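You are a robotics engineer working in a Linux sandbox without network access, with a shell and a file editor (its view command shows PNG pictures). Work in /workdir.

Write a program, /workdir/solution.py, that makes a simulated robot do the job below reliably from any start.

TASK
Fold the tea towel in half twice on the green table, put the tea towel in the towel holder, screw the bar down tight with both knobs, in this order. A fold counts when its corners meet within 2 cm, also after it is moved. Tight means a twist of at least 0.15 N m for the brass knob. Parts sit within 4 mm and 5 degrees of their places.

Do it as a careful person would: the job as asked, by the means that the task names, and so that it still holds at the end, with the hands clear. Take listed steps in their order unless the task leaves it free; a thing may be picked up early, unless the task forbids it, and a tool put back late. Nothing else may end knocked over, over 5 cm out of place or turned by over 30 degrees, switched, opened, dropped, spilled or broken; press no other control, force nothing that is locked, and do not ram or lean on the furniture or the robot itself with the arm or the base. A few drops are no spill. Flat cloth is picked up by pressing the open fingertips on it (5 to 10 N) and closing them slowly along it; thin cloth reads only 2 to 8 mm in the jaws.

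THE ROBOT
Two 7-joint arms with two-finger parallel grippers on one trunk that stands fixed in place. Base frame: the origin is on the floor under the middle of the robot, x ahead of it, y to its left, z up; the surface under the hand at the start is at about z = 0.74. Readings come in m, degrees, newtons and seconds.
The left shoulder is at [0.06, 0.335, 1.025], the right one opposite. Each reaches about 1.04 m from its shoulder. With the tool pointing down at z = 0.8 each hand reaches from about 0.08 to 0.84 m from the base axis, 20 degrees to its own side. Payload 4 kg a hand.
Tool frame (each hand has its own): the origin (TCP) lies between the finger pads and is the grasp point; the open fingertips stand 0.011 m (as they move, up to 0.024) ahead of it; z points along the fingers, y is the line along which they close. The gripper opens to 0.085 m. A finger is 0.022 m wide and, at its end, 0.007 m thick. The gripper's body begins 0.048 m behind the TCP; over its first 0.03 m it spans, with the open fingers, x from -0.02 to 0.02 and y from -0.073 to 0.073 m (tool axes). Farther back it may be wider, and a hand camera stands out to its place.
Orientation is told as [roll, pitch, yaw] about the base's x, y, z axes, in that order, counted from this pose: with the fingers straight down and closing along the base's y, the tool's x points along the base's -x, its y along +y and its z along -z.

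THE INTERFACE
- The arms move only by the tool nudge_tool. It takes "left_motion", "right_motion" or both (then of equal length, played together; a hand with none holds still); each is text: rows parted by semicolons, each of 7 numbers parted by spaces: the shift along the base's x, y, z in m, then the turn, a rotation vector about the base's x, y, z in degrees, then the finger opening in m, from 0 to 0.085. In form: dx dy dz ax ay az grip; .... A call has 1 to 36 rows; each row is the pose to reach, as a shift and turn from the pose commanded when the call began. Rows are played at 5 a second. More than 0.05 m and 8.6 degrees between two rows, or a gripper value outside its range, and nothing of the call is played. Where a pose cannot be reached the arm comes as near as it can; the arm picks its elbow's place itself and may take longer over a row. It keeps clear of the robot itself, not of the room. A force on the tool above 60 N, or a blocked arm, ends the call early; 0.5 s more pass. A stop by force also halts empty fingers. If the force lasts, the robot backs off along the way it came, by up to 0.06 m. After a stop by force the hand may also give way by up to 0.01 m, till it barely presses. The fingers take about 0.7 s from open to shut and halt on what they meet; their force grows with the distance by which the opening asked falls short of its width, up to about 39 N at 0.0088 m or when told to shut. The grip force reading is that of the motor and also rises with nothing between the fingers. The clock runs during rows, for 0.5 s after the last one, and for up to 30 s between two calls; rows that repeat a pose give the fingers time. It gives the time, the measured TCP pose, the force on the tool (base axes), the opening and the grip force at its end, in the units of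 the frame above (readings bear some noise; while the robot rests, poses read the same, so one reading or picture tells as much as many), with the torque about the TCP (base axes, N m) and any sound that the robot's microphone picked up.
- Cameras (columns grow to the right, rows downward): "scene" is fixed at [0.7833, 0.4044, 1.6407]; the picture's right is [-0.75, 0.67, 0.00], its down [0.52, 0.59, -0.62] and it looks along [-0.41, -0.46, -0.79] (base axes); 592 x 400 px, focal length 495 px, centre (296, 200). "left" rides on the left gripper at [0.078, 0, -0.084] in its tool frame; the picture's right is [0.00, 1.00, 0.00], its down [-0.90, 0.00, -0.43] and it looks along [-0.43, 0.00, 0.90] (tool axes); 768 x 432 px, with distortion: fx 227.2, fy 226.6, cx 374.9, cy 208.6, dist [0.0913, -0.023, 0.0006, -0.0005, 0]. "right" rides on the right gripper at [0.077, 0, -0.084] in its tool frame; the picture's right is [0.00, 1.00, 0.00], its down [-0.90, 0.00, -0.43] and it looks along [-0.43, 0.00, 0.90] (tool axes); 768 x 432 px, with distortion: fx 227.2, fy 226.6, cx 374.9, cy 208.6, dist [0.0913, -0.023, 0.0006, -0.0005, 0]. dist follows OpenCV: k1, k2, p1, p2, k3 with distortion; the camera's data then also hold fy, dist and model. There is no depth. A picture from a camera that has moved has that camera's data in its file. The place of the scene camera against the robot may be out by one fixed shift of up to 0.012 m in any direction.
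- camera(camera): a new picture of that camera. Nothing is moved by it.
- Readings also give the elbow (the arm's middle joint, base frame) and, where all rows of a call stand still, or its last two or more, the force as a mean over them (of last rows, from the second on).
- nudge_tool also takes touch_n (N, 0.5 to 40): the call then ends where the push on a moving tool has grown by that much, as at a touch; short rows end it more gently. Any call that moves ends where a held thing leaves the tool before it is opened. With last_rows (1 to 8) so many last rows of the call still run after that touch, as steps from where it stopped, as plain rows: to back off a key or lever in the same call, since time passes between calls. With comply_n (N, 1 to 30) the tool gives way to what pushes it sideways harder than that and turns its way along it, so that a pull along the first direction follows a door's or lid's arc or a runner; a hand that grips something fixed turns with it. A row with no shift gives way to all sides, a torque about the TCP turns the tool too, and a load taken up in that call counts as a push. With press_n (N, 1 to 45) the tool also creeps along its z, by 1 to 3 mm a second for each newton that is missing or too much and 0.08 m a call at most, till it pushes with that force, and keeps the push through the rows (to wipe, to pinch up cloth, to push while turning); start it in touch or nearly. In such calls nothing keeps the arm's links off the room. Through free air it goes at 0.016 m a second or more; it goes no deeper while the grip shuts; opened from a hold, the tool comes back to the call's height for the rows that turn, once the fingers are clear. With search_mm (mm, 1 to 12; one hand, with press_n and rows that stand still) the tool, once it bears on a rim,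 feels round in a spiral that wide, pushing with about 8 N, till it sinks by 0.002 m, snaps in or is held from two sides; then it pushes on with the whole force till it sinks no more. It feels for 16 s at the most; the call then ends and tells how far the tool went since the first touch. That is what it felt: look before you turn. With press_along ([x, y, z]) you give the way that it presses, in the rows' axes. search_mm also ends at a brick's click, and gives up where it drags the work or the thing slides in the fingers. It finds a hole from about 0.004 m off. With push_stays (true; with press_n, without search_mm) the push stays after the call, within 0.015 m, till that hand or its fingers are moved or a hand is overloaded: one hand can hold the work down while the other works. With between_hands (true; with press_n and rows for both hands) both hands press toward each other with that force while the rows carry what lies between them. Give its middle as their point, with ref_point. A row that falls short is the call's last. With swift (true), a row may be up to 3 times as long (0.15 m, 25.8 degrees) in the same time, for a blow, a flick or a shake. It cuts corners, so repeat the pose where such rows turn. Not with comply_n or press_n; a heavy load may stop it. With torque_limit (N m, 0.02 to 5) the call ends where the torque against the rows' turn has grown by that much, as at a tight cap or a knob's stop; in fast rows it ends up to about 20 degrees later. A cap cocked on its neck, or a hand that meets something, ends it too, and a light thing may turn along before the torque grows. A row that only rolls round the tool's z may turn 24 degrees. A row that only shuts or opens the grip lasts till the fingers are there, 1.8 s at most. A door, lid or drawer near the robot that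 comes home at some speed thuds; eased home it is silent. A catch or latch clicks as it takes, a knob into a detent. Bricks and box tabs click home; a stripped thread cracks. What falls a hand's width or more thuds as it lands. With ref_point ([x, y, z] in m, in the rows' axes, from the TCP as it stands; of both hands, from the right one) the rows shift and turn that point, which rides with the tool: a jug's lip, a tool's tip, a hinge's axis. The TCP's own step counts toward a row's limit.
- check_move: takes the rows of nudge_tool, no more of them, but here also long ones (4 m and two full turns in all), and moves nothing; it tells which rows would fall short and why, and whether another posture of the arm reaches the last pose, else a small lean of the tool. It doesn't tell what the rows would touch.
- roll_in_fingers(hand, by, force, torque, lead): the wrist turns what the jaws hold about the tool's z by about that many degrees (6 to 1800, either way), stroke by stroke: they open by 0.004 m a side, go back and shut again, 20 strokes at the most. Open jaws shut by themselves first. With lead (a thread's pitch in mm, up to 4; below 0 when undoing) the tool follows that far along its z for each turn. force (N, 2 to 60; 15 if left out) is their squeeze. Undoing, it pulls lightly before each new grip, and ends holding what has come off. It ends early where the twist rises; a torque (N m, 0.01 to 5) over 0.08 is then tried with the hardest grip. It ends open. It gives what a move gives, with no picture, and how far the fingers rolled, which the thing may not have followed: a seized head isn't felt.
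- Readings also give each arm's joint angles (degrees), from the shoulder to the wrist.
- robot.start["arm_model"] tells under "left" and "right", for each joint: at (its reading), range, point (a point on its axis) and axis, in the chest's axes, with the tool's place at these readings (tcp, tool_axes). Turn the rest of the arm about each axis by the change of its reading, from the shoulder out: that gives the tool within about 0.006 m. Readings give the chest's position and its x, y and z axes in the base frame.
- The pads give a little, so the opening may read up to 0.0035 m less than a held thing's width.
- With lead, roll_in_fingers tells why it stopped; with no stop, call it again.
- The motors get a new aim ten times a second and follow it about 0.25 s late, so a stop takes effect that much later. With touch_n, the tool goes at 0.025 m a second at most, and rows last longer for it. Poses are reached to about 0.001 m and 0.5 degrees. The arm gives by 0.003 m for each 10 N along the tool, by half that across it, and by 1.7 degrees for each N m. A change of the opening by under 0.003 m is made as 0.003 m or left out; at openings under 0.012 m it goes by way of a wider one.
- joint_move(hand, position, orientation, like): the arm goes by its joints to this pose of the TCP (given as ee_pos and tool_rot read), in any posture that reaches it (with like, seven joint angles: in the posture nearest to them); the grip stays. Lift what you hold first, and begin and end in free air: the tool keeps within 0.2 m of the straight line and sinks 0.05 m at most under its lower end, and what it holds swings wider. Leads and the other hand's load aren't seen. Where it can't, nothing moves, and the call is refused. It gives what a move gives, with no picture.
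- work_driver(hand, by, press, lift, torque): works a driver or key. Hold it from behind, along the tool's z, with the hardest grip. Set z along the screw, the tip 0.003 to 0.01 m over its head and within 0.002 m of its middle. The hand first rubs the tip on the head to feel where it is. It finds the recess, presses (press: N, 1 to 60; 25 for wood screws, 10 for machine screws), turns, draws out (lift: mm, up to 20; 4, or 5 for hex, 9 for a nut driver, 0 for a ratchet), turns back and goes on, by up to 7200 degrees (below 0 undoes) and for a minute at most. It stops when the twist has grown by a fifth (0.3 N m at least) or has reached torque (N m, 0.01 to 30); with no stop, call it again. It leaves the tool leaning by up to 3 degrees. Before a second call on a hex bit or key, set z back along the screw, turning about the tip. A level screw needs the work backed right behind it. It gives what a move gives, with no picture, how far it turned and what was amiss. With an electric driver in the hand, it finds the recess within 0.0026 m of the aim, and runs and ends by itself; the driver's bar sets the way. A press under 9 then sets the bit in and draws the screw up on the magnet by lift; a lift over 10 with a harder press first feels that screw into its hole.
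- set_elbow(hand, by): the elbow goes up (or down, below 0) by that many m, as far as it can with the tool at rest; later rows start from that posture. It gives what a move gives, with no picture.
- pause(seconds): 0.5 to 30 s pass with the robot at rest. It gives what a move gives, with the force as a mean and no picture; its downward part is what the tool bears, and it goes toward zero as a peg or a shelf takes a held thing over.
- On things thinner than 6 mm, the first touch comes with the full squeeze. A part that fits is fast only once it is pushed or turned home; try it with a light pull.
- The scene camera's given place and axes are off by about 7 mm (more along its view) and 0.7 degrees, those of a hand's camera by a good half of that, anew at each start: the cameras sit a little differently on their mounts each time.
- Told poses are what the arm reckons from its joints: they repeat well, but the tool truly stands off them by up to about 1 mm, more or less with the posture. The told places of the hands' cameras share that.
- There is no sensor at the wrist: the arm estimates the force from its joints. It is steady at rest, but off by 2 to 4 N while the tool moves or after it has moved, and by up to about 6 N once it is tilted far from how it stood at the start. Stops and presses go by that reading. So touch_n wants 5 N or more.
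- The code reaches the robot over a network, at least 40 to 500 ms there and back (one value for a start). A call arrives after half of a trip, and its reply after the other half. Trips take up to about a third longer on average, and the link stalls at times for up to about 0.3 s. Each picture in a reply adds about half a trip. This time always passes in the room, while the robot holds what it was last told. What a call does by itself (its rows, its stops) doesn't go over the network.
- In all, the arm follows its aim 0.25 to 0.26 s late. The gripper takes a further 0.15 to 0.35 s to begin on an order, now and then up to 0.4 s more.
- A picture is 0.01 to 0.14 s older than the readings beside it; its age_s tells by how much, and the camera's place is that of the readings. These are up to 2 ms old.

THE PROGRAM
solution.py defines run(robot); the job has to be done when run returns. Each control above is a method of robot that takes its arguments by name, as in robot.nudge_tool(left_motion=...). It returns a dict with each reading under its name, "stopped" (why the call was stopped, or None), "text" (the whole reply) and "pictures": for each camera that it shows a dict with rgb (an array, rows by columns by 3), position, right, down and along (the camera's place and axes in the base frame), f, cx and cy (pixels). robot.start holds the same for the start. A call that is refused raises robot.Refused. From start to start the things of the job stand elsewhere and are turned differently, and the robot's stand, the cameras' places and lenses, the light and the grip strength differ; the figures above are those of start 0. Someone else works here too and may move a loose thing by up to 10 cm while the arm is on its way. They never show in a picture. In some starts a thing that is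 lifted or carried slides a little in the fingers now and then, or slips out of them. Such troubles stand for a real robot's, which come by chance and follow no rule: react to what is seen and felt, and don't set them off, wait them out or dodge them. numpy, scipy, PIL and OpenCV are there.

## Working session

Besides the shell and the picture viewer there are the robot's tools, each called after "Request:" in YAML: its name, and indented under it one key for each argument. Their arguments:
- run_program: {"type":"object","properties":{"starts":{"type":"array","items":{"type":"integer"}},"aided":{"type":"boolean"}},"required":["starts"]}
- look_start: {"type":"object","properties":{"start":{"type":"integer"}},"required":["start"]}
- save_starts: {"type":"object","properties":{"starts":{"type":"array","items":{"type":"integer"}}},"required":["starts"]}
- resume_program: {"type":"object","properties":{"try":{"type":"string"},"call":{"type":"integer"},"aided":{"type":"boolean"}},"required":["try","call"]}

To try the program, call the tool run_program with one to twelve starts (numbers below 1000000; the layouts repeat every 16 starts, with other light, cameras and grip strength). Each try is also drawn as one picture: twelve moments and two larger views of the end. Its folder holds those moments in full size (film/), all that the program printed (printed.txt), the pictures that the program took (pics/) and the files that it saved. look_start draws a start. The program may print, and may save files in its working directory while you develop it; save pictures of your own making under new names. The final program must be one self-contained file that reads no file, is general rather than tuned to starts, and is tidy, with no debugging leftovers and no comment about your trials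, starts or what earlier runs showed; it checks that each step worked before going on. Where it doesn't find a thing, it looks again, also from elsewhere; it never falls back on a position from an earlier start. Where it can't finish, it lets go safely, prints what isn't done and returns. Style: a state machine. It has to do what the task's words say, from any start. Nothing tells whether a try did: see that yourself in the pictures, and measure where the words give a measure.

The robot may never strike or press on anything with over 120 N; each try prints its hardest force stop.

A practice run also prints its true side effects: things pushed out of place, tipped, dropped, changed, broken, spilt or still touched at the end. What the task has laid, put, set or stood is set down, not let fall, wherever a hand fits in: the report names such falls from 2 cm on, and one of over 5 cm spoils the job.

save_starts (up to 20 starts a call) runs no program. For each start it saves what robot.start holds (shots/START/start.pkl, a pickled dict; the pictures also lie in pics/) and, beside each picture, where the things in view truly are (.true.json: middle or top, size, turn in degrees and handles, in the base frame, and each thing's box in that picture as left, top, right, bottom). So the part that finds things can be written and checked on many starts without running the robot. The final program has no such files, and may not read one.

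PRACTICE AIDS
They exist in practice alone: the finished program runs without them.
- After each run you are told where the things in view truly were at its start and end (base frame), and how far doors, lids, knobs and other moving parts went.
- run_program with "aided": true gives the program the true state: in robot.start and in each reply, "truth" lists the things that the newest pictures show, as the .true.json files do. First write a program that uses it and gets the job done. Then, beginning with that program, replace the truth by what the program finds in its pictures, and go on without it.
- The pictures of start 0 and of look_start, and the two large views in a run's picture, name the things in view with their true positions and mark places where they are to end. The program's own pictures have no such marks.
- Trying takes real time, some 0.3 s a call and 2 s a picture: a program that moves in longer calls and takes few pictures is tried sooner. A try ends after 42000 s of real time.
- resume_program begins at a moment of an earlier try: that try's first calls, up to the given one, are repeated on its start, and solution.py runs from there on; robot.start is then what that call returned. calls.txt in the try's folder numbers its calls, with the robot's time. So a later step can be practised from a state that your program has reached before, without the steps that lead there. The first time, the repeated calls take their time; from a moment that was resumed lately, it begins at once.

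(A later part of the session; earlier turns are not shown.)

```bash
cd /workdir; cat src/f_job.py
```

```text
# ---------------------------------------------------------------- the job

ONE_LAYER = Pinch(thickness=0.002, force=8, most_lean=2.5, spare=0.008, least_gap=0.0012)
TWO_LAYERS = Pinch(thickness=0.0028, force=8, most_lean=7, spare=0.008, least_gap=0.0012)
FOUR_LAYERS = Pinch(thickness=0.005, force=10, most_lean=16, spare=0.012, least_gap=0.0012)
FIRST_DEPTH, FIRST_INSET, FIRST_SHIFT, FIRST_OVER = 0.039, 0.036, 0.002, 0.004
SECOND_DEPTH = {LEFT: 0.049, RIGHT: 0.046}
SECOND_INSET = {LEFT: 0.028, RIGHT: 0.022}
SECOND_OVER = 0.008
STOW_DEPTH, STOW_SHARE, STOW_YAW = 0.030, 0.32, -7.0
NEAT, FAIR, MEETING = 0.012, 0.016, 0.02        # between corners
GRASP_HEIGHT = 0.027        # of the TCP over what a bar or knob stands on
BAR_TOP = TABLE + END_WALL + BAR_HEIGHT
TIGHT = 0.25                # N m
WORK_CENTRE, WORK_HALF = np.array([0.6, -0.08, TABLE + 0.001]), (0.32, 0.48)
STEPS = ('fold the towel once', 'fold the towel twice', 'put the towel in the holder', 'lay the bar on',
         'tighten the first knob', 'tighten the second knob')


class Job:
    """The state machine. Each state looks, acts, checks, and returns the state that comes next."""
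    MOST_STATES, MOST_TROUBLES = 60, 12

    def __init__(self, robot):
        self.arms = Arms(robot)
        self.first_views = {hand: [self.arms.view(hand, robot.start['pictures'][hand])] for hand in HANDS}
        self.steps_done, self.flaws = 0, []
        self.flat = None            # the towel as it lay at first
        self.patches = {}           # the pattern at its corners
        self.towel = None           # the towel as last seen
        self.holder = None
        self.knobs_on = []          # the ends of the holder that bear a knob
        self.park = None            # how to put away what the right hand carries

    def run(self):
        after_trouble = {self.clear_way: self.check_towel, self.fold_once: self.check_towel,
                         self.fold_twice: self.check_towel, self.stow: self.check_towel}
        state, troubles = self.survey, 0
        for _ in range(self.MOST_STATES):
            try:
                state = state()
            except (Trouble, self.arms.robot.Refused) as trouble:
                print(f'{state.__name__}: {trouble}')
                self.let_go()
                state, troubles = after_trouble.get(state, state), troubles + 1
            if not state or troubles == self.MOST_TROUBLES:
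                break
        self.let_go()
        self.withdraw()
        undone = [*STEPS[self.steps_done:], *self.flaws]
        print('Not done: ' + '; '.join(undone) if undone else 'The job is done.')

    # ------------------------------------------------------------ states with the towel

    def survey(self):
        """Find the flat towel, calibrate the cameras on its checks and learn the pattern at its corners."""
        arms, views, self.first_views = self.arms, self.first_views, {hand: [] for hand in HANDS}

        def keep(new_views):
            for hand, view in zip(HANDS, new_views):
                views[hand].append(view)
            return Towel(Outline(new_views, WORK_CENTRE, WORK_HALF))

        arms.travel({hand: eye_pose(np.array([0.63, 0.04 + 0.13 * SIDE[hand], 0]), 0.19) for hand in HANDS})
        for hand in HANDS:
            views[hand] += arms.look(hand)
        towel = arms.seek('the towel', keep, self.overview())
        arms.travel({hand: eye_pose(towel.near[hand] + 0.03 * towel.forward + 0.03 * SIDE[hand] * towel.left, 0.11,
                                    SIDE[hand] * towel.left) for hand in HANDS})
        for hand in HANDS:
            views[hand] += arms.look(hand)
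            if not calibrate(views[hand]) and not calibrate(views[hand][1:]):
                raise Trouble(f'the views of the {hand} camera do not agree')
        views = views[LEFT][-3:] + views[RIGHT][-3:]
        self.flat = self.towel = towel = Towel(Outline(views, WORK_CENTRE, WORK_HALF))
        self.patches = {(end, hand): stripes(views, corners[hand], sign * towel.forward, -SIDE[hand] * towel.left,
                                             0.002, 0.002 + PATCH)
                        for end, corners, sign in (('near', towel.near, 1), ('far', towel.far, -1)) for hand in HANDS}
        return self.clear_way

    def check_towel(self):
        """See by its size how often the towel is folded, and whether its corners meet."""
        sizes = np.array([(1, 1), (0.5, 1), (0.5, 0.5)]) * (self.flat.length, self.flat.width)

        def find(views):
            towel = Towel(Outline(views, WORK_CENTRE, WORK_HALF))
            misfits = np.abs(sizes - (towel.length, towel.width)).max(axis=1)
            if misfits.min() > 0.05:
                raise Trouble('the towel lies in disorder')
            return towel, misfits.argmin()

        self.towel, self.steps_done = self.arms.seek('the towel', find, self.overview())
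        if self.steps_done == 1:
            for side in HANDS:
                self.neaten(side, self.patches['near', side], FAIR)
        if self.steps_done == 2:
            self.neaten(LEFT, self.patches['far', RIGHT], FAIR)
        return self.clear_way

    def clear_way(self):
        """Park a bar or a knob that lies on the towel or where the fingers and the cloth have to go."""
        towel, folds = self.towel, self.steps_done
        holder = self.find_holder() if folds == 2 else None

        def in_the_way(point):
            return towel.clearance(point) < (0.002, 0.025, 0.028)[folds] + KNOB_WIDTH / 2

        def in_the_lane(point):
            along, left = holder.local(point)
            return abs(along) < HOLDER_LENGTH / 2 and 0 < left < holder.local(towel.centre)[1]

        knobs = find_knobs(towel.outline.views, WORK_CENTRE, WORK_HALF)
        for knob in knobs:
            if in_the_way(knob) or (holder and in_the_lane(knob)):
                self.find_holder()
                self.take_knob(knob, [other for other in knobs if other is not knob])
                self.park()
                return self.check_towel
        plan = towel.outline.plan
        if any(in_the_way(point) for point in plan.place(np.argwhere(plan.foreign() & (plan.blue > -0.3))[::9])):
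            ends, holes_up = self.find_bar()
            if (any(map(in_the_way, np.linspace(*ends, 30)))
                    and self.find_holder().local(ends.mean(axis=0))[1] > HOLDER_WIDTH / 2 + 0.05):
                self.take_bar(ends, holes_up)
                self.park()
                return self.check_towel
        return (self.fold_once, self.fold_twice, self.stow)[folds]

    def fold_once(self):
        """Carry the near edge onto the far one."""
        arms, towel, depth = self.arms, self.towel, FIRST_DEPTH
        forward = towel.forward
        outward = {hand: SIDE[hand] * towel.left for hand in HANDS}
        rots = {hand: facing(outward[hand]) for hand in HANDS}
        arms.travel({hand: tip_pose(level(towel.near[hand] + 0.015 * forward - FIRST_INSET * outward[hand], TABLE + 0.05),
                                    rots[hand], gap=depth + ONE_LAYER.spare) for hand in HANDS})
        edges = {}
        for hand in HANDS:
            outline = Outline(arms.look(hand), level(towel.near[hand], TABLE + 0.001), (0.12, 0.12))
            corner = outline.corner(-forward, outward[hand])
            if distance(corner, towel.near[hand]) > 0.012:
                raise Trouble('the towel has moved')
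            edges[hand] = corner - FIRST_INSET * outward[hand]
        ONE_LAYER.take(arms, edges, dict.fromkeys(HANDS, depth), forward, rots)

        # The lift draws the towel toward the robot and away from the loose parts.
        height = towel.length / 2 - depth + 0.02
        rise = [-0.063 * t * t * forward + 0.03 * min(1, 1.5 * t) * towel.left + height * t * UP for t in shares(12)]
        rises = {hand: [level(arms.tip(hand), TABLE) + shift for shift in rise] for hand in HANDS}
        below = self.lift_edge(rises, forward, outward, rots, towel.length / 2)
        ends = {hand: level(below[hand] - (depth - FIRST_OVER) * forward - FIRST_INSET * outward[hand]
                            + FIRST_SHIFT * towel.left, TABLE + 0.008) for hand in HANDS}
        arms.play({hand: lay_path(arms.tip(hand), ends[hand], forward, rots[hand], 17, 16) for hand in HANDS})
        arms.play({hand: slip_off_path(arms.tip(hand), forward, rots[hand], 17, 0.024, 0.04, 0.004) for hand in HANDS})
        return self.check_towel

    def fold_twice(self):
        """Carry the right edge onto the left one; the left hand takes its far end."""
        arms, towel = self.arms, self.towel
        toward = towel.left
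        outward = {LEFT: towel.forward, RIGHT: -towel.forward}
        rots = dict.fromkeys(HANDS, facing(towel.forward))
        corners = {LEFT: towel.far[RIGHT], RIGHT: towel.near[RIGHT]}
        hover = {hand: tip_pose(level(corners[hand] - SECOND_INSET[hand] * outward[hand] - 0.04 * towel.forward
                                      + 0.015 * toward, TABLE + 0.06), rots[hand], gap=WIDE) for hand in HANDS}
        arms.travel({LEFT: shifted(hover[LEFT], 0.2 * toward + 0.04 * UP), RIGHT: hover[RIGHT]})
        arms.move(hover)
        edges = {}
        for hand in HANDS:
            outline = Outline(arms.look(hand), level(corners[hand], TABLE + 0.002), (0.12, 0.12))
            corner = outline.corner(outward[hand], -toward)
            if distance(corner, corners[hand]) > 0.015:
                raise Trouble('the towel has moved')
            edges[hand] = outline.edge(corner - SECOND_INSET[hand] * outward[hand], -toward)[0]
        TWO_LAYERS.take(arms, edges, SECOND_DEPTH, toward, rots)

        pins = {hand: arms.tip(hand) for hand in HANDS}
        rises = {hand: [level(pins[hand], TABLE) - 0.045 * t * toward
                        + (towel.width / 2 - SECOND_DEPTH[hand] + 0.012) * t * UP for t in shares(9)] for hand in HANDS}
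        arms.play({hand: [tip_pose(tip, rots[hand]) for tip in rises[hand][:3]] for hand in HANDS})
        if self.left_behind(LEFT, toward) > 0.028:
            lay_back(arms, pins, toward, rots)
            raise Trouble('the lower layer did not come along')
        below = self.lift_edge({hand: rises[hand][3:] for hand in HANDS}, toward, outward, rots, towel.width / 2)
        ends = {hand: level(below[hand] - (SECOND_DEPTH[hand] - SECOND_OVER) * toward
                            - SECOND_INSET[hand] * outward[hand], TABLE + 0.011) for hand in HANDS}
        # The hands keep their distance, so that the edge is neither stretched nor slack.
        span = (arms.tip(LEFT) - arms.tip(RIGHT)) @ towel.forward
        ends[RIGHT] += ((ends[LEFT] - ends[RIGHT]) @ towel.forward - span) * towel.forward
        arms.play({hand: lay_path(arms.tip(hand), ends[hand], toward, rots[hand], 22, 12) for hand in HANDS})
        arms.play({hand: lift_off_path(arms.tip(hand), toward, rots[hand], 22) for hand in HANDS})
        return self.check_towel

    def stow(self):
        """Take the folded towel at its crease and draw it over the holder's side wall into the tray."""
        arms, towel, holder = self.arms, self.towel, self.holder
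        crease = towel.near[RIGHT] + STOW_SHARE * (towel.far[RIGHT] - towel.near[RIGHT])
        in_tray = holder.local(crease)[1] < TRAY_WIDTH / 2
        base, rot = TABLE + TRAY_FLOOR * in_tray, facing(towel.forward)
        arms.travel({LEFT: eye_pose(level(crease) + 0.02 * AHEAD + 0.24 * LEFTWARD, 0.24),
                     RIGHT: tip_pose(level(crease - 0.04 * towel.forward, base + 0.065), rot, gap=WIDE)})
        outline = Outline(arms.look(RIGHT), level(crease, base + 0.003), (0.12, 0.12), in_tray)
        edge = outline.edge(crease, -towel.left, -0.025, 0.025)[0]
        if distance(edge, crease) > 0.02:
            raise Trouble('the towel has moved')
        FOUR_LAYERS.take(arms, {RIGHT: edge}, {RIGHT: STOW_DEPTH}, towel.left, {RIGHT: rot}, base)

        start = arms.tip(RIGHT)
        along = holder.local(start)[0] - holder.local(towel.centre)[0]
        left, yaw = holder.local(start)[1] - 0.05 * (not in_tray), STOW_YAW

        def carry(left, height, tilt):
            forward = turn(UP, yaw) @ holder.forward
            return tip_pose(holder.at(along, left, TABLE + height), facing(forward), -left_of(forward), tilt)

        def trailing_edge(height):
            """Where the edge that trails behind the fingers lies on the holder's axes, and how far askew."""
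            def find(views):
                outline = Outline(views, level(expected, TABLE + height), (0.2, 0.12))
                forward = outline.forward()
                return Part(*[outline.corner(end * forward, left_of(forward)) for end in (-1, 1)])

            expected = holder.at(0, holder.local(arms.tip(RIGHT))[1] + towel.width - STOW_DEPTH)
            found = arms.seek('the edge of the towel', find,
                              {LEFT: eye_pose(expected + 0.05 * AHEAD + 0.07 * LEFTWARD, 0.24)})
            return holder.local(found.centre), heading(found.forward) - heading(holder.forward)

        lifted = holder.at(along, left, start[2] + 0.055)
        arms.follow({RIGHT: [tip_pose(start + (lifted - start) * t, rot, -towel.left, 16 + 14 * t) for t in shares(8)]})
        arms.move({RIGHT: carry(min(left, TRAY_WIDTH / 2), 0.06, 30)}, step=0.015)
        middle, askew = trailing_edge(0.012)
        yaw = np.clip(yaw - askew, -22, 10)
        along += np.clip(-middle[0] - 0.002 * askew, -0.02, 0.02)
        now = holder.local(arms.tip(RIGHT))[1]
        left = min(now, max(-0.065, now + 0.078 - middle[1]) + 0.03)
        arms.move({RIGHT: carry(max(left, min(0.035, now)), 0.055, 30)}, step=0.012)
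        arms.move({RIGHT: carry(left, 0.035, 25)}, step=0.01)
        middle, askew = trailing_edge(0.018)
        yaw = np.clip(yaw - askew, -22, 10)
        arms.play({RIGHT: [carry(max(-0.085, left + min(0, 0.073 - middle[1])), 0.026, 25)]}, step=0.008)
        forward = turn(UP, yaw) @ holder.forward
        arms.play({RIGHT: slip_off_path(arms.tip(RIGHT), -left_of(forward), facing(forward), 25, 0.02, 0.006, 0.008)})
        return self.check_stowed

    def check_stowed(self):
        """See that the towel lies inside the holder's walls, and stroke back what the move has shifted."""
        arms, holder = self.arms, self.find_holder()

        def find(views):
            return Towel(Outline(views, holder.at(z=TABLE + TRAY_FLOOR + 0.002), (0.22, 0.24), in_tray=True))

        self.towel = arms.seek('the towel', find, {RIGHT: eye_pose(holder.at(0.07), 0.19, holder.forward)})
        if np.max(np.abs([holder.local(corner) for corner in self.towel.corners])
                  - (TRAY_LENGTH / 2, TRAY_WIDTH / 2)) > 0.01:
            return self.stow
        self.steps_done = 3
        if self.neaten(LEFT, self.patches['far', RIGHT], NEAT) > MEETING:
            self.flaws.append('keep the corners of the towel together')
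        return self.lay_bar

    # ------------------------------------------------------------ states with the bar and the knobs
< truncated lines 264-402 >
...ds[:, 2].max() < TABLE + BAR_HEIGHT + 0.007:
            ends[:, 2] = TABLE + BAR_HEIGHT
        return ends, True

    def room_beside(self, ends):
        """The room for a finger between the bar and the holder's left wall."""
        left = self.holder.local(ends.mean(axis=0))[1] - HOLDER_WIDTH / 2
        return left - BAR_WIDTH / 2 if left > 0 and ends[:, 2].mean() < TABLE + 0.03 else np.inf

    def bar_is_on(self, holder):
        """Whether the bar lies along the line from stud to stud."""
        def find(views):
            plan = Map(views, holder.at(z=BAR_TOP), (STUD_SPAN / 2 - 0.03, 0.006), holder.forward)
            return plan.whites().mean() < 0.03 and (plan.red > 0.2).mean() > 0.8 if plan.seen.mean() > 0.9 else None

        return self.arms.seek('the bar', find, {RIGHT: eye_pose(holder.centre, 0.17, -LEFTWARD)})

    def bar_in_hand(self, bias):
        """How far the held bar has slid along itself, sunk, and risen at its far end."""
        arms = self.arms
        forward, middle = arms.rot(RIGHT)[:, 0], arms.pos(RIGHT) - (GRASP_HEIGHT - BAR_HEIGHT) * UP

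        def find(views):
            eye, spots = views[0].place, holes_near(views[0], middle + np.outer((-0.5, 0.5), STUD_SPAN * forward))
            return None if spots is None else [eye + ray * ((middle - eye) @ left_of(forward)) / (ray @ left_of(forward))
                                               for ray in spots - bias - eye]

        near, far = arms.seek('the holes of the bar', find, {LEFT: self.watch_pose(middle)})
        slide, drop = ((near + far) / 2 - middle) @ forward, middle[2] - (near[2] + far[2]) / 2
        rise = np.degrees(np.arcsin((far[2] - near[2]) / np.linalg.norm(far - near)))
        return {'slide': slide * (abs(slide) > 0.0012), 'drop': drop * (abs(drop) > 0.003), 'rise': rise * (abs(rise) > 0.8)}

    @staticmethod
    def watch_pose(middle):
        """From here the left camera sees both ends of a bar whose middle the right hand is over."""
        return middle + 0.18 * LEFTWARD + 0.11 * UP, lean(facing(-LEFTWARD), LEFTWARD, 30), WIDE

    def find_loose_knobs(self):
        """A knob that is not on a stud, and any other such."""
        def find(views):
            eye = views[0].place
            fitted = [self.holder.at(end * STUD_SPAN / 2, 0, BAR_TOP + KNOB_HEIGHT / 2) for end in self.knobs_on]
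            fitted = [eye + (knob - eye) * (eye[2] - TABLE - KNOB_HEIGHT / 2) / (eye[2] - knob[2]) for knob in fitted]
            knobs = [knob for knob in find_knobs(views[:1], WORK_CENTRE, WORK_HALF)
                     if all(distance(knob, other) > 0.015 for other in fitted)]
            return (knobs[0], knobs[1:]) if knobs else None

        self.make_room()
        return self.arms.seek('a knob', find, {RIGHT: eye_pose(np.array([0.69, -0.28, 0]), 0.22, -LEFTWARD)})

    # ------------------------------------------------------------ steps with the towel

    def lift_edge(self, rises, toward, outward, rots, span):
        """Lift a pinched edge and bring it over the table again; returns the corners that it is to meet."""
        arms = self.arms
        try:
            arms.follow({hand: [tip_pose(tip, rots[hand]) for tip in rise + [rise[-1] + 0.07 * t * toward for t in shares(4)]]
                         for hand, rise in rises.items()})
            if not all(arms.holds(hand) for hand in HANDS):
                raise Trouble('the cloth slipped from the fingers')
            return {hand: Outline(arms.look(hand), level(arms.tip(hand) + 0.85 * span * toward + 0.02 * outward[hand],
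                                                         TABLE + 0.001), (0.14, 0.14)).corner(toward, outward[hand])
                    for hand in HANDS}
        except Trouble:
            arms.play({hand: [tip_pose(level(arms.tip(hand), TABLE + 0.006) - 0.9 * (arms.tip(hand)[2] - TABLE) * toward,
                                       rots[hand])] for hand in HANDS}, step=0.02)
            raise

    def left_behind(self, hand, toward):
        """How far the cloth reaches out on the table from the fingertips that have lifted its edge."""
        tip = self.arms.tip(hand)
        points = Outline(self.arms.look(hand), level(tip, TABLE + 0.001), (0.14, 0.14)).points - tip
        return -np.sort(points[points @ self.towel.forward > -0.01] @ toward)[10]

    def neaten(self, side, patch, limit):
        """Stroke the top layer until its far corner on one side lies on the outer one; returns how far off it is."""
        arms, towel = self.arms, self.towel
        forward, outward, corner = towel.forward, SIDE[side] * towel.left, towel.far[side]
        in_tray, rot = self.steps_done > 2, facing(forward)
        hand = LEFT if corner[1] > 0.1 else RIGHT
        if hand == RIGHT:
            self.make_room()

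        def measure(views):
            outer = Outline(views, corner - 0.04 * (forward + outward) + 0.002 * UP, (0.13, 0.13), in_tray).corner(forward, outward)
            return outer, top_corner(views, patch, outer + 0.003 * UP, -forward, -outward)

        for strokes_left in (3, 2, 1, 0):
            outer, top = arms.seek('the corners', measure, {hand: eye_pose(corner - 0.012 * (forward + outward), 0.12, forward)})
            apart = distance(top, outer)
            if apart < limit or not strokes_left:
                break
            start = level(top - 0.035 * forward - 0.03 * outward, corner[2] + 0.004)
            stroke = level(outer - top) * min(0.04, apart - 0.004) / apart
            arms.travel({hand: tip_pose(start + 0.03 * UP, rot)})
            arms.move({hand: tip_pose(start, rot)}, step=0.012)
            arms.press([hand], 3, rows=5)
            pose = arms.pose(hand)
            arms.play({hand: [shifted(pose, stroke * t) for t in shares(8)]
                       + [shifted(pose, stroke + z * UP) for z in (0.005, 0.015, 0.035)]})
        print(f'After step {self.steps_done} the {side} corners are {1000 * apart:.0f} mm apart.')
        return apart

    # ------------------------------------------------------------ steps with the bar and the knobs

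    def grasp(self, pose, park):
        """Go down around a thing, shut on it and lift it."""
        arms = self.arms
        if arms.lower({RIGHT: pose}) and arms.pos(RIGHT)[2] > pose[0][2] + 0.004:
            raise Trouble('the fingers met something on the way down')
        arms.jaws(RIGHT, 0.03, 0.021, 0.014, 0, 0)
        if not BAR_HEIGHT - 0.004 < arms.gap(RIGHT) < KNOB_WIDTH + 0.004:
            arms.jaws(RIGHT, *[pose[2]] * 3)
            raise Trouble('the fingers did not close on the part')
        self.park = park
        arms.rise([RIGHT])

    def release(self):
        self.park = None
        self.arms.jaws(RIGHT, 0.034, 0.036, 0.036)
        self.arms.rise([RIGHT], TABLE + 0.115)

    def set_down(self, point, rot):
        arms = self.arms
        arms.rise([RIGHT])
        arms.travel({RIGHT: (level(point, TABLE + GRASP_HEIGHT + 0.025), rot, 0.0)})
        arms.lower({RIGHT: (level(point, TABLE + GRASP_HEIGHT - 0.004), rot, 0.0)})
        self.release()

    def take_bar(self, ends, holes_up):
        """Take the bar at its middle; returns how differently the left camera places it."""
        arms, bar, again = self.arms, Part(*ends), ends
        rot = lean(facing(bar.forward), bar.forward, np.degrees(np.arcsin((ends[0, 2] - ends[1, 2]) / STUD_SPAN)))
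        aside = np.clip(0.022 - self.room_beside(ends), 0, 0.004) * bar.left
        pose = bar.centre + aside - (GRASP_HEIGHT - BAR_HEIGHT + 0.003 * (not holes_up)) * rot[:, 2], rot, 0.036
        arms.travel({RIGHT: shifted(pose, 0.03 * UP)})
        if holes_up:
            arms.travel({LEFT: self.watch_pose(bar.centre)})
            again = holes_near(arms.look(LEFT)[0], ends)
            if again is None or max(map(distance, again, ends)) > 0.008:
                raise Trouble('the bar has moved')
        self.grasp(pose, self.park_bar)
        return again.mean(axis=0) - bar.centre

    def park_bar(self):
        self.make_room()
        self.set_down(self.holder.at(0, HOLDER_WIDTH / 2 + 0.04), facing(self.holder.forward))

    def draw_out(self, ends):
        """Draw the bar away from the holder's wall with the fingertips on its top."""
        arms, bar = self.arms, Part(*ends)
        self.feel_top(bar.centre, facing(bar.forward), 0.02)
        arms.press([RIGHT], 6, rows=5)
        arms.play({RIGHT: [shifted(arms.pose(RIGHT), 0.025 * self.holder.left)]}, step=0.004)
        arms.rise([RIGHT])

    def lay_bar_flat(self):
        """Put the held bar on the free table; if it is on its side, tip it past its edge so that it lies down."""
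        arms, left = self.arms, self.holder.left
        spot, rot = self.holder.at(0.03, HOLDER_WIDTH / 2 + 0.11), facing(self.holder.forward)
        self.make_room()
        if arms.gap(RIGHT) > BAR_WIDTH - 0.003:
            return self.set_down(spot, rot)
        arms.travel({RIGHT: tip_pose(spot + 0.04 * UP, rot)})
        arms.move({RIGHT: tip_pose(spot + 0.03 * UP, rot, -left, 48)})
        arms.lower({RIGHT: tip_pose(spot + 0.004 * UP, rot, -left, 48)}, force=5)
        self.park = None
        pose = arms.pose(RIGHT)
        upper = pose[1][:, 1] * np.sign(pose[1][2, 1])
        opened = shifted(pose, 0.014 * upper + 0.002 * UP, 0.044)
        arms.play({RIGHT: [shifted(pose, 0.007 * upper + 0.001 * UP, 0.03), opened, opened, opened]})
        arms.move({RIGHT: shifted(opened, -0.045 * left)})
        arms.move({RIGHT: tip_pose(spot - 0.045 * left + 0.09 * UP, rot, gap=0.044)})

    def take_knob(self, knob, others):
        """Take a knob across its width; returns how it lay."""
        arms, holder = self.arms, self.holder
        base = TABLE + (TRAY_FLOOR + 0.006) * np.all(np.abs(holder.local(knob)) < (TRAY_LENGTH / 2, TRAY_WIDTH / 2))

        def find(views):
            return min(find_knobs(views[:1], knob, (0.13, 0.13), base), key=lambda k: distance(k, knob), default=None)

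        def room(direction):
            """How free the two fingers are, with a little liking for the plain way round."""
            def fingers(out):
                return [knob + side * out * left_of(direction) + along * direction
                        for side in (-1, 1) for along in (-0.01, 0.01)]

            gaps = [distance(finger, other) - KNOB_WIDTH / 2 for finger in fingers(0.025) for other in others]
            gaps += [abs((np.abs(holder.local(finger)) - (STUD_SPAN / 2, HOLDER_WIDTH / 2)).max()) - 0.007
                     for finger in fingers(0.023) + fingers(0.036)]
            return min(*gaps, 0.016) - 0.00005 * abs(heading(direction))

        knob = arms.seek('the knob', find, {RIGHT: eye_pose(knob, 0.115)})
        arms.travel({RIGHT: drawn_in(RIGHT, eye_pose(knob, 0.1))})
        lie, direction = knob_lie(arms.look(RIGHT)[0], knob)
        if direction is None:
            direction = max((turn(UP, angle) @ AHEAD for angle in range(-90, 76, 15)), key=room)
        pose = level(knob, base + GRASP_HEIGHT), facing(direction), 0.04
        tilt, back = lean_needed(RIGHT, pose), overreach(RIGHT, pose)[1]
        if tilt > 1.3:
            pose = pose[0], lean(facing(-back), back, tilt + 4), 0.04
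        arms.travel({RIGHT: shifted(pose, 0.024 * UP)})
        again = find(arms.look(RIGHT))
        if again is None or distance(again, knob) > 0.005:
            raise Trouble('the knob has moved')
        self.grasp(pose, lambda: self.park_knob(pose[1]))
        if tilt > 1.3:
            raise Trouble('the knob stood too far away to be taken upright')
        return lie

    def tip_knob_over(self):
        """Let the held knob down on the free table with its far side turned up, so that it settles a quarter turn on."""
        arms, rot = self.arms, facing(AHEAD)
        spot = self.holder.at(0.12, HOLDER_WIDTH / 2 + 0.08)
        arms.travel({RIGHT: tip_pose(spot + 0.04 * UP, rot)})
        arms.move({RIGHT: tip_pose(spot + 0.03 * UP, rot, -AHEAD, 66)})
        arms.lower({RIGHT: tip_pose(spot + 0.006 * UP, rot, -AHEAD, 66)}, force=6)
        self.park = None
        arms.jaws(RIGHT, 0.03, 0.04, 0.04, 0.04)
        arms.move({RIGHT: tip_pose(spot + 0.05 * UP, rot, -AHEAD, 66, 0.04)}, step=0.02)
        arms.move({RIGHT: tip_pose(spot + 0.09 * UP, rot, gap=0.04)})

    def park_knob(self, rot):
        """Put the knob on a free place beyond the holder's far end, with the hand turned as it took it."""
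        arms = self.arms
        places = [self.holder.at(HOLDER_LENGTH / 2 + 0.06, left) for left in (0.0, 0.07, -0.06)]
        self.make_room()
        arms.travel({RIGHT: drawn_in(RIGHT, eye_pose(places[2], 0.16, -LEFTWARD))})
        taken = find_knobs(arms.look(RIGHT), places[0], (0.1, 0.15))
        self.set_down(max(places, key=lambda place: min([distance(place, knob) for knob in taken] + [0.06])), rot)

    def hold_down(self, end):
        """Press on an end wall of the holder with the left hand, and keep pressing."""
        arms = self.arms
        spot = self.holder.at(end * STUD_SPAN / 2, HOLDER_WIDTH / 2 - 0.025, TABLE + END_WALL)
        upright = tip_pose(spot, facing(self.holder.forward))
        pose = tip_pose(spot, upright[1], overreach(LEFT, upright)[1], max(20, lean_needed(LEFT, upright) + 6))
        arms.travel({LEFT: shifted(pose, 0.015 * UP)})
        if not arms.lower({LEFT: shifted(pose, -0.004 * UP)}, force=6):
            raise Trouble('the left hand missed the holder')
        arms.press([LEFT], 12, press_along=[0, 0, -1], push_stays=True)

    def feel_top(self, point, rot, above):
        """The height at which the shut fingers, coming down from this far above a point, touch something."""
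        arms = self.arms
        arms.rise([RIGHT])
        arms.jaws(RIGHT, 0, 0, 0)
        arms.travel({RIGHT: tip_pose(point + above * UP, rot)})
        arms.lower({RIGHT: tip_pose(point - 0.005 * UP, rot)}, force=6)
        return arms.tip(RIGHT)[2]

    # ------------------------------------------------------------ ending

    def let_go(self):
        """Set down whatever the hands hold, open them and lift them clear."""
        arms = self.arms
        arms.rest()
        for hand in HANDS:
            try:
                if hand == RIGHT and self.park and arms.holds(hand):
                    self.park()
                if arms.holds(hand):
                    arms.lower({hand: shifted(arms.pose(hand), UP * (TABLE + 0.004 - arms.tip(hand)[2]))})
                    arms.jaws(hand, *[arms.gap(hand) + 0.014] * 4)
                arms.rise([hand], TABLE + 0.12)
            except (Trouble, arms.robot.Refused) as trouble:
                print(f'letting go: {trouble}')
        self.park = None

    def withdraw(self):
        try:
            self.arms.travel({LEFT: self.aside(), RIGHT: eye_pose(np.array([0.56, -0.24, 0]), 0.22)})
        except (Trouble, self.arms.robot.Refused) as trouble:
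            print(f'withdrawing: {trouble}')


def run(robot):
    Job(robot).run()
```

```bash
cd /workdir; sed -n 236,380p src/f_job.py; cat src/e_cloth.py
```

```text
        now = holder.local(arms.tip(RIGHT))[1]
        left = min(now, max(-0.065, now + 0.078 - middle[1]) + 0.03)
        arms.move({RIGHT: carry(max(left, min(0.035, now)), 0.055, 30)}, step=0.012)
        arms.move({RIGHT: carry(left, 0.035, 25)}, step=0.01)
        middle, askew = trailing_edge(0.018)
        yaw = np.clip(yaw - askew, -22, 10)
        arms.play({RIGHT: [carry(max(-0.085, left + min(0, 0.073 - middle[1])), 0.026, 25)]}, step=0.008)
        forward = turn(UP, yaw) @ holder.forward
        arms.play({RIGHT: slip_off_path(arms.tip(RIGHT), -left_of(forward), facing(forward), 25, 0.02, 0.006, 0.008)})
        return self.check_stowed

    def check_stowed(self):
        """See that the towel lies inside the holder's walls, and stroke back what the move has shifted."""
        arms, holder = self.arms, self.find_holder()

        def find(views):
            return Towel(Outline(views, holder.at(z=TABLE + TRAY_FLOOR + 0.002), (0.22, 0.24), in_tray=True))

        self.towel = arms.seek('the towel', find, {RIGHT: eye_pose(holder.at(0.07), 0.19, holder.forward)})
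        if np.max(np.abs([holder.local(corner) for corner in self.towel.corners])
                  - (TRAY_LENGTH / 2, TRAY_WIDTH / 2)) > 0.01:
            return self.stow
        self.steps_done = 3
        if self.neaten(LEFT, self.patches['far', RIGHT], NEAT) > MEETING:
            self.flaws.append('keep the corners of the towel together')
        return self.lay_bar

    # ------------------------------------------------------------ states with the bar and the knobs

    def lay_bar(self):
        """Put the bar over both studs."""
        arms = self.arms
        holder = self.find_holder()
        ends, holes_up = self.find_bar()
        if self.room_beside(ends) < 0.017:
            self.draw_out(ends)
            return self.lay_bar
        bias = self.take_bar(ends, holes_up)
        if not holes_up or arms.gap(RIGHT) < BAR_WIDTH - 0.003:
            self.lay_bar_flat()
            return self.lay_bar
        top, seat = TABLE + STUD_TOP + GRASP_HEIGHT, TABLE + END_WALL + GRASP_HEIGHT
        arms.travel({RIGHT: (holder.at(z=top + 0.018), facing(holder.forward), 0.0)})
        held = self.bar_in_hand(bias)
        # The hand goes where the bar, as it sits in the fingers, is level over the studs.
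        rot = turn(holder.left, held['rise']) @ facing(holder.forward)
        top, seat = top + max(0, held['drop']), seat + max(0, held['drop'])
        arms.move({RIGHT: (holder.at(-held['slide'], 0, top + 0.006), rot, 0.0)})
        arms.lower({RIGHT: (level(arms.pos(RIGHT), seat - 0.008), rot, 0.0)})
        for _ in range(2):
            if arms.pos(RIGHT)[2] > seat + 0.004:
                arms.press([RIGHT], 8, search_mm=5)
                arms.lower({RIGHT: (level(arms.pos(RIGHT), seat - 0.008), arms.rot(RIGHT), 0.0)}, force=10)
        if not arms.holds(RIGHT) or arms.pos(RIGHT)[2] > seat + 0.008:
            raise Trouble('the bar did not go over the studs')
        self.release()
        if self.feel_top(holder.at(z=BAR_TOP), facing(holder.forward), 0.02) > BAR_TOP + 0.003:
            raise Trouble('the bar does not lie on the holder')
        self.steps_done = 4
        return self.set_knob

    def set_knob(self):
        """Set a knob on the next free stud."""
        arms, end = self.arms, 1 if self.knobs_on else -1
        if not self.bar_is_on(self.find_holder()) and not self.knobs_on:
            self.steps_done = 3
            return self.lay_bar
        lie = self.take_knob(*self.find_loose_knobs())
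        if lie != 'upright':
            self.tip_knob_over()
            return self.set_knob
        arms.travel({RIGHT: eye_pose(self.holder.at(end * STUD_SPAN / 2), 0.115, -LEFTWARD)})
        self.hold_down(-end)
        stud = self.find_end(end, self.holder)
        top = TABLE + STUD_TOP + GRASP_HEIGHT
        above = level(stud, top + 0.006), facing(-LEFTWARD), 0.0
        arms.follow({RIGHT: [shifted(above, 0.012 * UP), above, above]}, step=0.03)
        arms.lower({RIGHT: shifted(above, -0.02 * UP)}, force=5)
        if arms.pos(RIGHT)[2] > top - 0.003:
            arms.press([RIGHT], 8, search_mm=6)
        if not arms.holds(RIGHT) or arms.pos(RIGHT)[2] > top - 0.002:
            raise Trouble('the knob did not go onto the stud')
        self.park = None
        self.knobs_on.append(end)
        return self.tighten_knob

    def tighten_knob(self):
        """Screw the last knob down while the left hand keeps the holder from turning."""
        arms, end = self.arms, self.knobs_on[-1]
        if not arms.holds(RIGHT):
            try:
                knob = self.find_holder().at(end * STUD_SPAN / 2, 0, BAR_TOP + GRASP_HEIGHT + 0.002)
            except Trouble:
                self.knobs_on.pop()
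                return self.set_knob
            self.hold_down(-end)
            arms.travel({RIGHT: (knob + 0.025 * UP, facing(AHEAD), 0.04)})
            arms.lower({RIGHT: (knob, facing(AHEAD), 0.04)})
        for _ in range(6):
            told = arms.screw(RIGHT, TIGHT)
            if 'twist at the wrist rose' in told or 'nothing' in told:
                break
        knob = arms.pos(RIGHT)
        self.release()
        seated = level(knob, BAR_TOP + KNOB_HEIGHT)
        if 'twist at the wrist rose' not in told or self.feel_top(seated, arms.rot(RIGHT), 0.015) > seated[2] + 0.003:
            raise Trouble('the knob is not down tight')
        arms.rise(HANDS)
        self.steps_done = 4 + len(self.knobs_on)
        return self.set_knob if len(self.knobs_on) < 2 else None

    # ------------------------------------------------------------ looking

    @staticmethod
    def overview():
        """Poses from which the two cameras together see the whole work area."""
        return {LEFT: eye_pose(np.array([0.58, 0.26, 0]), 0.21, LEFTWARD),
                RIGHT: eye_pose(np.array([0.58, -0.14, 0]), 0.21, -LEFTWARD)}

    @staticmethod
    def aside():
        """Where the left hand waits while the right one works."""
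        return eye_pose(np.array([0.56, 0.24, 0]), 0.2)

    def make_room(self):
        if self.arms.pos(LEFT)[1] < 0.2:
            self.arms.travel({LEFT: self.aside()})

    def find_holder(self):
        self.make_room()
        rough = self.arms.seek('the holder', lambda views: find_holder(views, WORK_CENTRE, WORK_HALF),
                               {RIGHT: eye_pose(np.array([0.53, -0.32, 0]), 0.22, -LEFTWARD)})
        holder = Part(*[self.find_end(end, rough) for end in (-1, 1)])
        if abs(holder.span - STUD_SPAN) > 0.005:
            raise Trouble('the studs do not show where they should')
        self.holder = holder
        return holder

    def find_end(self, end, holder):
        """The stud at one end of the holder, or the knob on it, seen from straight above."""
        def find(views):
            if end in self.knobs_on:
                return next(iter(find_knobs(views[:1], near, (0.045, 0.045), BAR_TOP)), None)
            return find_stud(views[0], near, BAR_TOP if self.steps_done > 3 else TABLE + END_WALL)


# ---------------------------------------------------------------- handling cloth

class Pinch:
    """A way to take cloth at an edge: the inner fingertip pins it, the outer one sweeps the edge up against it."""

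    def __init__(self, thickness, force, most_lean, spare, least_gap):
        self.thickness, self.force, self.most_lean = thickness, force, most_lean
        self.spare, self.least_gap = spare, least_gap

    def pose(self, pin, inward, rot, gap):
        """The pose with the inner fingertip at the pin and the outer one beside the cloth, lower by its thickness."""
        tilt = min(self.most_lean, np.degrees(np.arcsin(min(1, self.thickness / (gap + 0.007)))))
        rot = lean(rot, -inward, tilt)
        outward = -rot[:, 1] * np.sign(rot[:, 1] @ inward)
        return pin + outward * gap / 2 - rot[:, 2] * reach(gap), rot, gap

    def sweep(self, arms, hand, inward, rot, gaps):
        """Poses for these openings that keep the inner fingertip where it is."""
        pos, now = arms.pos(hand), arms.rot(hand)
        start = self.pose(0, inward, rot, gaps[0])
        poses = [self.pose(0, inward, rot, max(gap, 0.006)) for gap in gaps[1:]]
        return [(pos + p - start[0], r @ start[1].T @ now, g) for p, r, g in poses]

    def take(self, arms, edges, depths, inward, rots, base=TABLE):
        """Pinch the cloth, each hand at a depth inside its point of the edge."""
        starts = {hand: self.pose(level(edge + depths[hand] * inward, base + self.thickness), inward, rots[hand],
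                                  depths[hand] + self.spare) for hand, edge in edges.items()}
        arms.move({hand: shifted(pose, 0.025 * UP) for hand, pose in starts.items()}, step=0.03)
        if arms.lower({hand: shifted(pose, 0.003 * UP) for hand, pose in starts.items()}, force=9):
            if any(arms.pos(hand)[2] > pose[0][2] + 0.009 for hand, pose in starts.items()):
                raise Trouble('something lies under the fingers')
        arms.press(edges, self.force)
        gaps = {hand: pose[2] for hand, pose in starts.items()}
        for _ in range(3):
            count = max(2, round(max(gaps.values()) / 0.004))
            paths = {}
            for hand, gap in gaps.items():
                # The jaws answer later than the arm, so their orders run ahead of it.
                steps = np.arange(2 * count + 4)
                sweep = self.sweep(arms, hand, inward, rots[hand], gap * np.maximum(1 - steps / 2 / count, 0))
                orders = gap * np.maximum(1 - (steps[1:] // 2 + 1) / count, 0)
                paths[hand] = [shifted(pose, 0, order) for pose, order in zip(sweep, orders)]
            stopped = arms.play(paths)
            gaps = {hand: arms.gap(hand) for hand in edges}
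            if not stopped:
                break
        if not all(self.least_gap < gap < 0.018 for gap in gaps.values()):
            lay_back(arms, {hand: arms.tip(hand) for hand in edges}, inward, rots)
            raise Trouble('the fingers did not get the cloth')


def lay_back(arms, pins, inward, rots):
    """Let a pinched edge go a little above its place, with the fingers pointing outward so that it springs flat."""
    def poses(gap, back=0.0):
        return {hand: [tip_pose(pin + (0.02 + back) * UP + (back - 0.006) * inward, rots[hand], inward, 25, gap)]
                for hand, pin in pins.items()}

    arms.play(poses(0.0), step=0.012)
    for gap, back in (0.05, 0.0), (0.05, 0.0), (0.05, 0.05):
        arms.play(poses(gap, back), step=0.02)


def lay_path(start, end, toward, rot, tilt, count):
    """Bring a held edge forward and down, the wrist leaning ahead more and more."""
    forward = (end - start) @ toward * toward
    return [tip_pose(start + (end - start - forward) * t + forward * (1 - (1 - t) ** 1.25), rot, toward, tilt * t)
            for t in shares(count)]


def slip_off_path(tip, toward, rot, tilt, gap, sweep, rise):
    """Open a little, slide the lower finger out from under the edge and come upright."""
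    def height(opening, angle):
        return UP * opening / 2 * np.sin(np.radians(angle))

    path = [tip_pose(tip + height(g, tilt), rot, toward, tilt, g) for g in (0.012, 0.018, gap, gap)]
    path += [tip_pose(tip + toward * sweep * t + UP * rise * t + height(gap, tilt * (1 - t)),
                      rot, toward, tilt * (1 - t), gap) for t in shares(6)]
    return path + [tip_pose(tip + toward * sweep + UP * z, rot, gap=gap) for z in (0.015, 0.04, 0.07, 0.1)]


def lift_off_path(tip, toward, rot, tilt, gap=0.034):
    """Open with the lower finger at rest, and lift straight up."""
    back = UP * np.sin(np.radians(tilt)) - toward * np.cos(np.radians(tilt))
    path = [tip_pose(tip + back * (g - 0.006) / 2, rot, toward, tilt, g) for g in (0.014, 0.022, gap, gap, gap)]
    opened = tip + back * (gap - 0.006) / 2
    path += [tip_pose(opened + UP * z, rot, toward, tilt, gap) for z in (0.006, 0.012, 0.02, 0.03, 0.045, 0.06)]
    return path + [tip_pose(tip + UP * 0.11, rot, gap=gap)]
```

```bash
cd /workdir; cat dev/wrap.py; echo -------; cat dev/x1.py; echo ------; cat dev/lg.py; echo -----; cat dev/pr.sh dev/build.sh; cat dev/rs.py; cat dev/v.sh; ls; ls runs 2>/dev/null | tail -20
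```

```text
# ================= development wrapper (not part of the final program)
import pickle, time, traceback, itertools
STATES = 'survey check_towel clear_way fold_once fold_twice stow check_stowed lay_bar set_knob tighten_knob'.split()
class Stop(BaseException): pass
def variant(robot):
    T = {(0.4372,0.1425,1.0709):0,(0.5267,0.1335,0.9947):1,(0.5184,0.1629,1.0357):2,(0.5128,0.1804,1.0087):3,(0.5354,0.092,1.008):4,(0.4545,0.0672,1.0749):5,(0.5368,0.0847,0.9867):6,(0.4517,0.0847,1.043):7,(0.4483,0.1018,1.0784):8,(0.44,0.1324,1.0466):9,(0.5344,0.0993,1.003):10,(0.5162,0.1693,1.0172):11,(0.4449,0.1135,1.0445):12,(0.4484,0.1034,1.0747):13,(0.4525,0.0786,1.0308):14}
    return T[min(T, key=lambda k: np.linalg.norm(np.array(k)-robot.start['left_ee_pos']))]
class Proxy:
    def __init__(s, robot):
        s.r, s.Refused, s.start, s.log, s.truth, s.where, s.last = robot, robot.Refused, robot.start, [], {}, '', robot.start
        s.keep('start', {}, robot.start)
    def keep(s, name, kw, out):
        o = {k: v for k, v in out.items() if k not in ('pictures', 'arm_model')}
        o['pictures'] = {c: {**{k: v for k, v in p.items() if k != 'rgb'}, 'png': cv2.imencode('.png', p['rgb'], [cv2.IMWRITE_PNG_COMPRESSION, 1])[1].tobytes()} for c, p in (out.get('pictures') or {}).items() if c != 'scene'}
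        s.log.append((name, kw, o, s.where))
        if 'time_s' in out: s.last = out
        T = out.get('truth')
        if T:
            T = T['things'] if isinstance(T, dict) else T
            for n in {t['name'] for t in T}: s.truth[n] = [t for t in T if t['name'] == n]
        for ln in out['text'].split('\n'):
            if not (ln.startswith(('left_', 'right_', 'time_s', 'chest')) or 'joints allow' in ln or name in ('start', 'camera', 'pause') or 'changed by as much' in ln):
                print('   NOTE', len(s.log) - 1, ln[:170])
    def __getattr__(s, name):
        def call(**kw):
            try: out = getattr(s.r, name)(**kw)
            except s.Refused as e:
                s.log.append((name, kw, str(e), s.where)); raise
            s.keep(name, kw, out); return out
        return call
    def cloth(s, tag):
        if 'tea towel' in s.truth:
            t = s.truth['tea towel'][0]; c = np.array(t['own_corners'])
            print('   TRUE', tag, 'c1', c[1].tolist(), 'rel', (1000 * (c[[2, 3, 0]] - c[1])).round().astype(int).tolist(),
                  'max', round(1000 * max(np.linalg.norm(a - b) for a, b in itertools.combinations(c, 2))), 'top', t['top_z'])
    def parts(s):
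        print('   PARTS', [(n[:8], t['centre'], t.get('yaw'), t.get('tilt')) for n in s.truth for t in s.truth[n] if 'centre' in t and ('towel holder' in n or 'bar' in n or 'knob' in n)])
def run(robot):
    P = Proxy(robot); t0 = time.time(); v = variant(robot)
    stop_at = setup(v, P)
    def wrap(f):
        def g(self):
            P.where = f.__name__
            print('>>', f.__name__, 'call', len(P.log) - 1, 't=%.0f real=%.0f' % (P.last['time_s'], time.time() - t0))
            if f.__name__ == stop_at: raise Stop
            try: return f(self)
            finally:
                if f.__name__ in ('fold_once', 'fold_twice', 'stow', 'check_stowed', 'check_towel'): P.cloth(f.__name__)
                if f.__name__ in ('survey', 'check_stowed', 'lay_bar', 'set_knob', 'tighten_knob'): P.parts()
        g.__name__ = f.__name__; return g
    for n in STATES: setattr(Job, n, wrap(getattr(Job, n)))
    take = Pinch.take
    def take2(self, arms, edges, *a):
        try: take(self, arms, edges, *a)
        finally: print('   PINCH', {h: (edges[h][:2].round(4).tolist(), round(1000 * arms.gap(h), 1)) for h in edges})
    Pinch.take = take2
    for n in ('find_holder', 'find_bar', 'find_end', 'bar_in_hand', 'take_bar', 'feel_top', 'bar_is_on', 'find_loose_knobs', 'lift_edge', 'left_behind', 'take_knob'):
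        def w(f):
            def g(self, *a, **k):
                r = f(self, *a, **k); np.set_printoptions(precision=4, suppress=True)
                print('   SAW', f.__name__, (r.centre, round(heading(r.forward), 2), round(r.span, 4)) if isinstance(r, Part) else r); return r
            return g
        setattr(Job, n, w(getattr(Job, n)))
    try: main(P)
    except Stop: pass
    except Exception: print(traceback.format_exc())
    finally: pickle.dump(P.log, open('log.pkl', 'wb'))
    P.cloth('END'); print('END t=%.0f real=%.0f' % (P.last['time_s'], time.time() - t0))
    print('.' * 10 + ' ' * 2500)
def main(P): Job(P).run()
def setup(v, P): return None
-------
def setup(v, P):
    global knob_lie
    depth = (0.046, 0.050, 0.054, 0.050)[v % 4]
    print('variant', v, depth)
    SECOND_DEPTH[LEFT] = 0.038 if v % 4 == 3 else depth
    Job.MOST_TROUBLES = 4
    fold = Job.fold_twice
    def fold_twice(self):
        try: return fold(self)
        finally: SECOND_DEPTH[LEFT] = depth
    Job.fold_twice = fold_twice
    lie, once = knob_lie, [v in (1, 4, 5, 6)]
    def knob_lie(view, knob):
        r = lie(view, knob); print('   LIE', r, [(t['centre'], t.get('tilt'), t.get('yaw')) for t in P.truth['brass knob'] if distance(t['centre'], knob) < .02])
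        if once[0]: once[0] = False; return 'on its side', AHEAD
        return r
    room, first = Job.room_beside, [v in (0, 9)]
    def room_beside(self, ends):
        if first[0] and P.where == 'lay_bar': first[0] = False; return 0.0
        return room(self, ends)
    Job.room_beside = room_beside
    return 'tighten_knob'
------
import sys, pickle; sys.path.insert(0,'/workdir/dev')
from lk import sheet
for f in ('a_head','b_vis','c_parts','d_arms','e_cloth','f_job'): exec(open('/workdir/src/%s.py'%f).read())
np.set_printoptions(precision=4,suppress=True,linewidth=200)
class Log:
    def __init__(s,run):
        s.L=pickle.load(open('/workdir/runs/%s/log.pkl'%run,'rb')); s.lenses={h:Lens() for h in HANDS}
        s.state=[]; st=None
        for n,kw,o,w in s.L:
            if isinstance(o,dict) and 'left_ee_pos' in o: st=o
            s.state.append(st)
        s.cams=[i for i,l in enumerate(s.L) if l[0]=='camera']
    def arms(s,i):
        a=Arms.__new__(Arms); a.state=s.state[i]; a.lenses=s.lenses; return a
    def pic(s,i,h=None):
        h=h or s.L[i][1]['camera']; p=dict(s.L[i][2]['pictures'][h]); p['rgb']=cv2.imdecode(np.frombuffer(p['png'],np.uint8),1); return p
    def view(s,i,h=None):
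        h=h or s.L[i][1]['camera']; return s.arms(i).view(h,s.pic(i,h))
    def cal(s):
        for h in HANDS:
            c=[i for i in s.cams if s.L[i][3]=='survey' and s.L[i][1]['camera']==h]
            vs=[s.view(0,h)]+[s.view(i) for i in c]
            if not calibrate(vs): print('cal?',h,calibrate(vs[1:]))
        return s
    def truth(s,i,name):
        for j in range(i,-1,-1):
            o=s.L[j][2]
            T=o.get('truth') if isinstance(o,dict) else None
            if T:
                T=T['things'] if isinstance(T,dict) else T
                r=[t for t in T if t['name']==name and ('centre' in t)]
                if r: return r
    def list(s,a=0,b=None,hands=HANDS):
        for i,(n,kw,o,w) in list(enumerate(s.L))[a:b]:
            if n=='pause': continue
            if n=='camera': print(i,w,'camera',kw['camera']); continue
            if not isinstance(o,dict): print(i,w,n,'REFUSED',o); continue
            ex={k:v for k,v in kw.items() if 'motion' not in k}; rows=max([len(v.split(';')) for k,v in kw.items() if 'motion' in k]+[0])
            print(i,w[:8],n[:5],rows,ex or '','%.0fs'%o['time_s'],' '.join('%s%s r%s g%.1f F%s'%(h[0],np.round(o[h+'_ee_pos'],3).tolist(),np.round(o[h+'_tool_rot']).astype(int).tolist(),1000*o[h+'_finger_gap'],np.round(o[h+'_ft_force']).astype(int).tolist()) for h in hands if h+'_motion' in kw or n!='nudge_tool').replace(', ',','),(o['stopped'] or '')[:60])
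def show(plan, mask=None, pts=(), k=1):
    G=np.exp(plan.light)*130; im=np.dstack([G*np.exp(plan.red-.1),G,G*np.exp(plan.blue-.05)])*plan.seen[...,None]
    im=np.clip(im,0,255).astype(np.uint8)
    if mask is not None: im[mask&~ndimage.binary_erosion(mask)]=(0,0,255)
    im=cv2.resize(im,None,fx=k,fy=k,interpolation=cv2.INTER_NEAREST)
    for i,p in enumerate(pts):
        c=(plan.cells(np.array(p))+.5)*k; cv2.drawMarker(im,(int(c[1]),int(c[0])),[(255,255,0),(0,255,255),(255,0,255),(0,255,0)][i%4],0,7)
    return im[::-1,::-1]
-----
#!/bin/bash
# pr.sh run starts...
r=$1; shift
for s in "$@"; do echo "== $s"; grep -v 'PARTS\|SAW lift_edge\|SAW find_end\|SAW find_holder\|^>> clear_way\|^>> check\|^>> survey\|^>> fold\|^>> stow\|^variant\|TRUE END\|TRUE check_towel\|^\.\.\.\|After step 1 the [a-z]* corners are . mm' /workdir/runs/${r}_start$s/printed.txt | sed 's/np.float64//g; s/, /,/g' | cut -c1-160 ; done
#!/bin/bash
# build.sh            -> clean program;   build.sh x1.py -> program + wrapper + experiment
cd /workdir
if [ -z "$1" ]; then cat src/[a-f]_*.py > solution.py; else cat src/[a-f]_*.py dev/wrap.py dev/$1 > solution.py; fi
python3 -c "import ast;ast.parse(open('/workdir/solution.py').read())" && wc -l solution.py


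# ================= resumed experiments (development only)
import os, time, traceback
def case(robot):
    p = np.array(robot.start['left_ee_pos'])
    name = min(CASES, key=lambda k: np.linalg.norm(np.array(CASES[k]['key']) - p)); c = CASES[name]
    return name, {h: np.array([*c[h], 0.742]) for h in HANDS}, unit(c['fw'])
class Shots:
    def __init__(s, arms): s.arms, s.ims, s.truth = arms, [], None
    def snap(s, tag, hand=LEFT, box=(230, 190, 520, 400), k=2):
        a = s.arms; o = a.robot.camera(camera=hand); im = o['pictures'][hand]['rgb'][box[1]:box[3], box[0]:box[2]]
        im = cv2.resize(im, None, fx=k, fy=k, interpolation=cv2.INTER_CUBIC).copy()
        cv2.putText(im, tag, (4, 16), 0, .55, (255, 255, 0), 2); s.ims.append(im)
        T = o.get('truth'); T = T['things'] if isinstance(T, dict) else T or []
        for t in T:
            if t['name'] == 'tea towel': s.truth = t
        s.say(tag, hand)
    def say(s, tag, hand=LEFT):
        a = s.arms; o = a.state; R = a.rot(hand); gp = a.gap(hand)
        tips = [a.pos(hand) + R[:, 2] * reach(gp) + q * R[:, 1] * w for q, w in ((1, gp / 2), (-1, gp / 2 + .007), (-1, gp / 2), (1, gp / 2 + .007))]
        inn, out = (tips[0], tips[1]) if tips[0][1] > tips[1][1] else (tips[2], tips[3])
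        c = np.round(1000 * np.array(s.truth['own_corners'])[[0, 3]] - [0, 0, 740]).astype(int).tolist() if s.truth else ''
        print('%s g%.1f in%.1f/%.1f out%.1f F%.0f,%.0f T%.2f %s' % (tag, 1000 * gp, 1000 * inn[1], 1000 * (inn[2] - .74), 1000 * (out[2] - .74), o[hand + '_ft_force'][1], o[hand + '_ft_force'][2], o[hand + '_wrist_torque'][0], str(c).replace(' ', '')))
    def save(s, cols=3):
        if not s.ims: return
        ims = s.ims + [0 * s.ims[0]] * (-len(s.ims) % cols)
        cv2.imwrite('m.png', np.vstack([np.hstack(ims[i:i + cols]) for i in range(0, len(ims), cols)])[..., ::-1])
def run(robot):
    arms = Arms(robot); S = Shots(arms); t0 = time.time()
    try: experiment(arms, S, *case(robot))
    except Exception: print(traceback.format_exc())
    S.save(); print('real %.0f' % (time.time() - t0))
#!/bin/bash
# v.sh exp.py "dict"
cd /workdir; { cat src/[a-f]_*.py dev/cases.py dev/rs.py dev/$1; echo "V = dict($2)"; } > solution.py; date +%T
__pycache__
dev
pics
runs
shots
solution.py
src
start0
summ.py
019_start5
019_start6
019_start7
019_start8
019_start9
020_start0
021_start0
022_start0
023_start0
023_start1
023_start10
023_start11
023_start2
023_start3
023_start4
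023_start5
023_start6
023_start7
023_start8
023_start9
```

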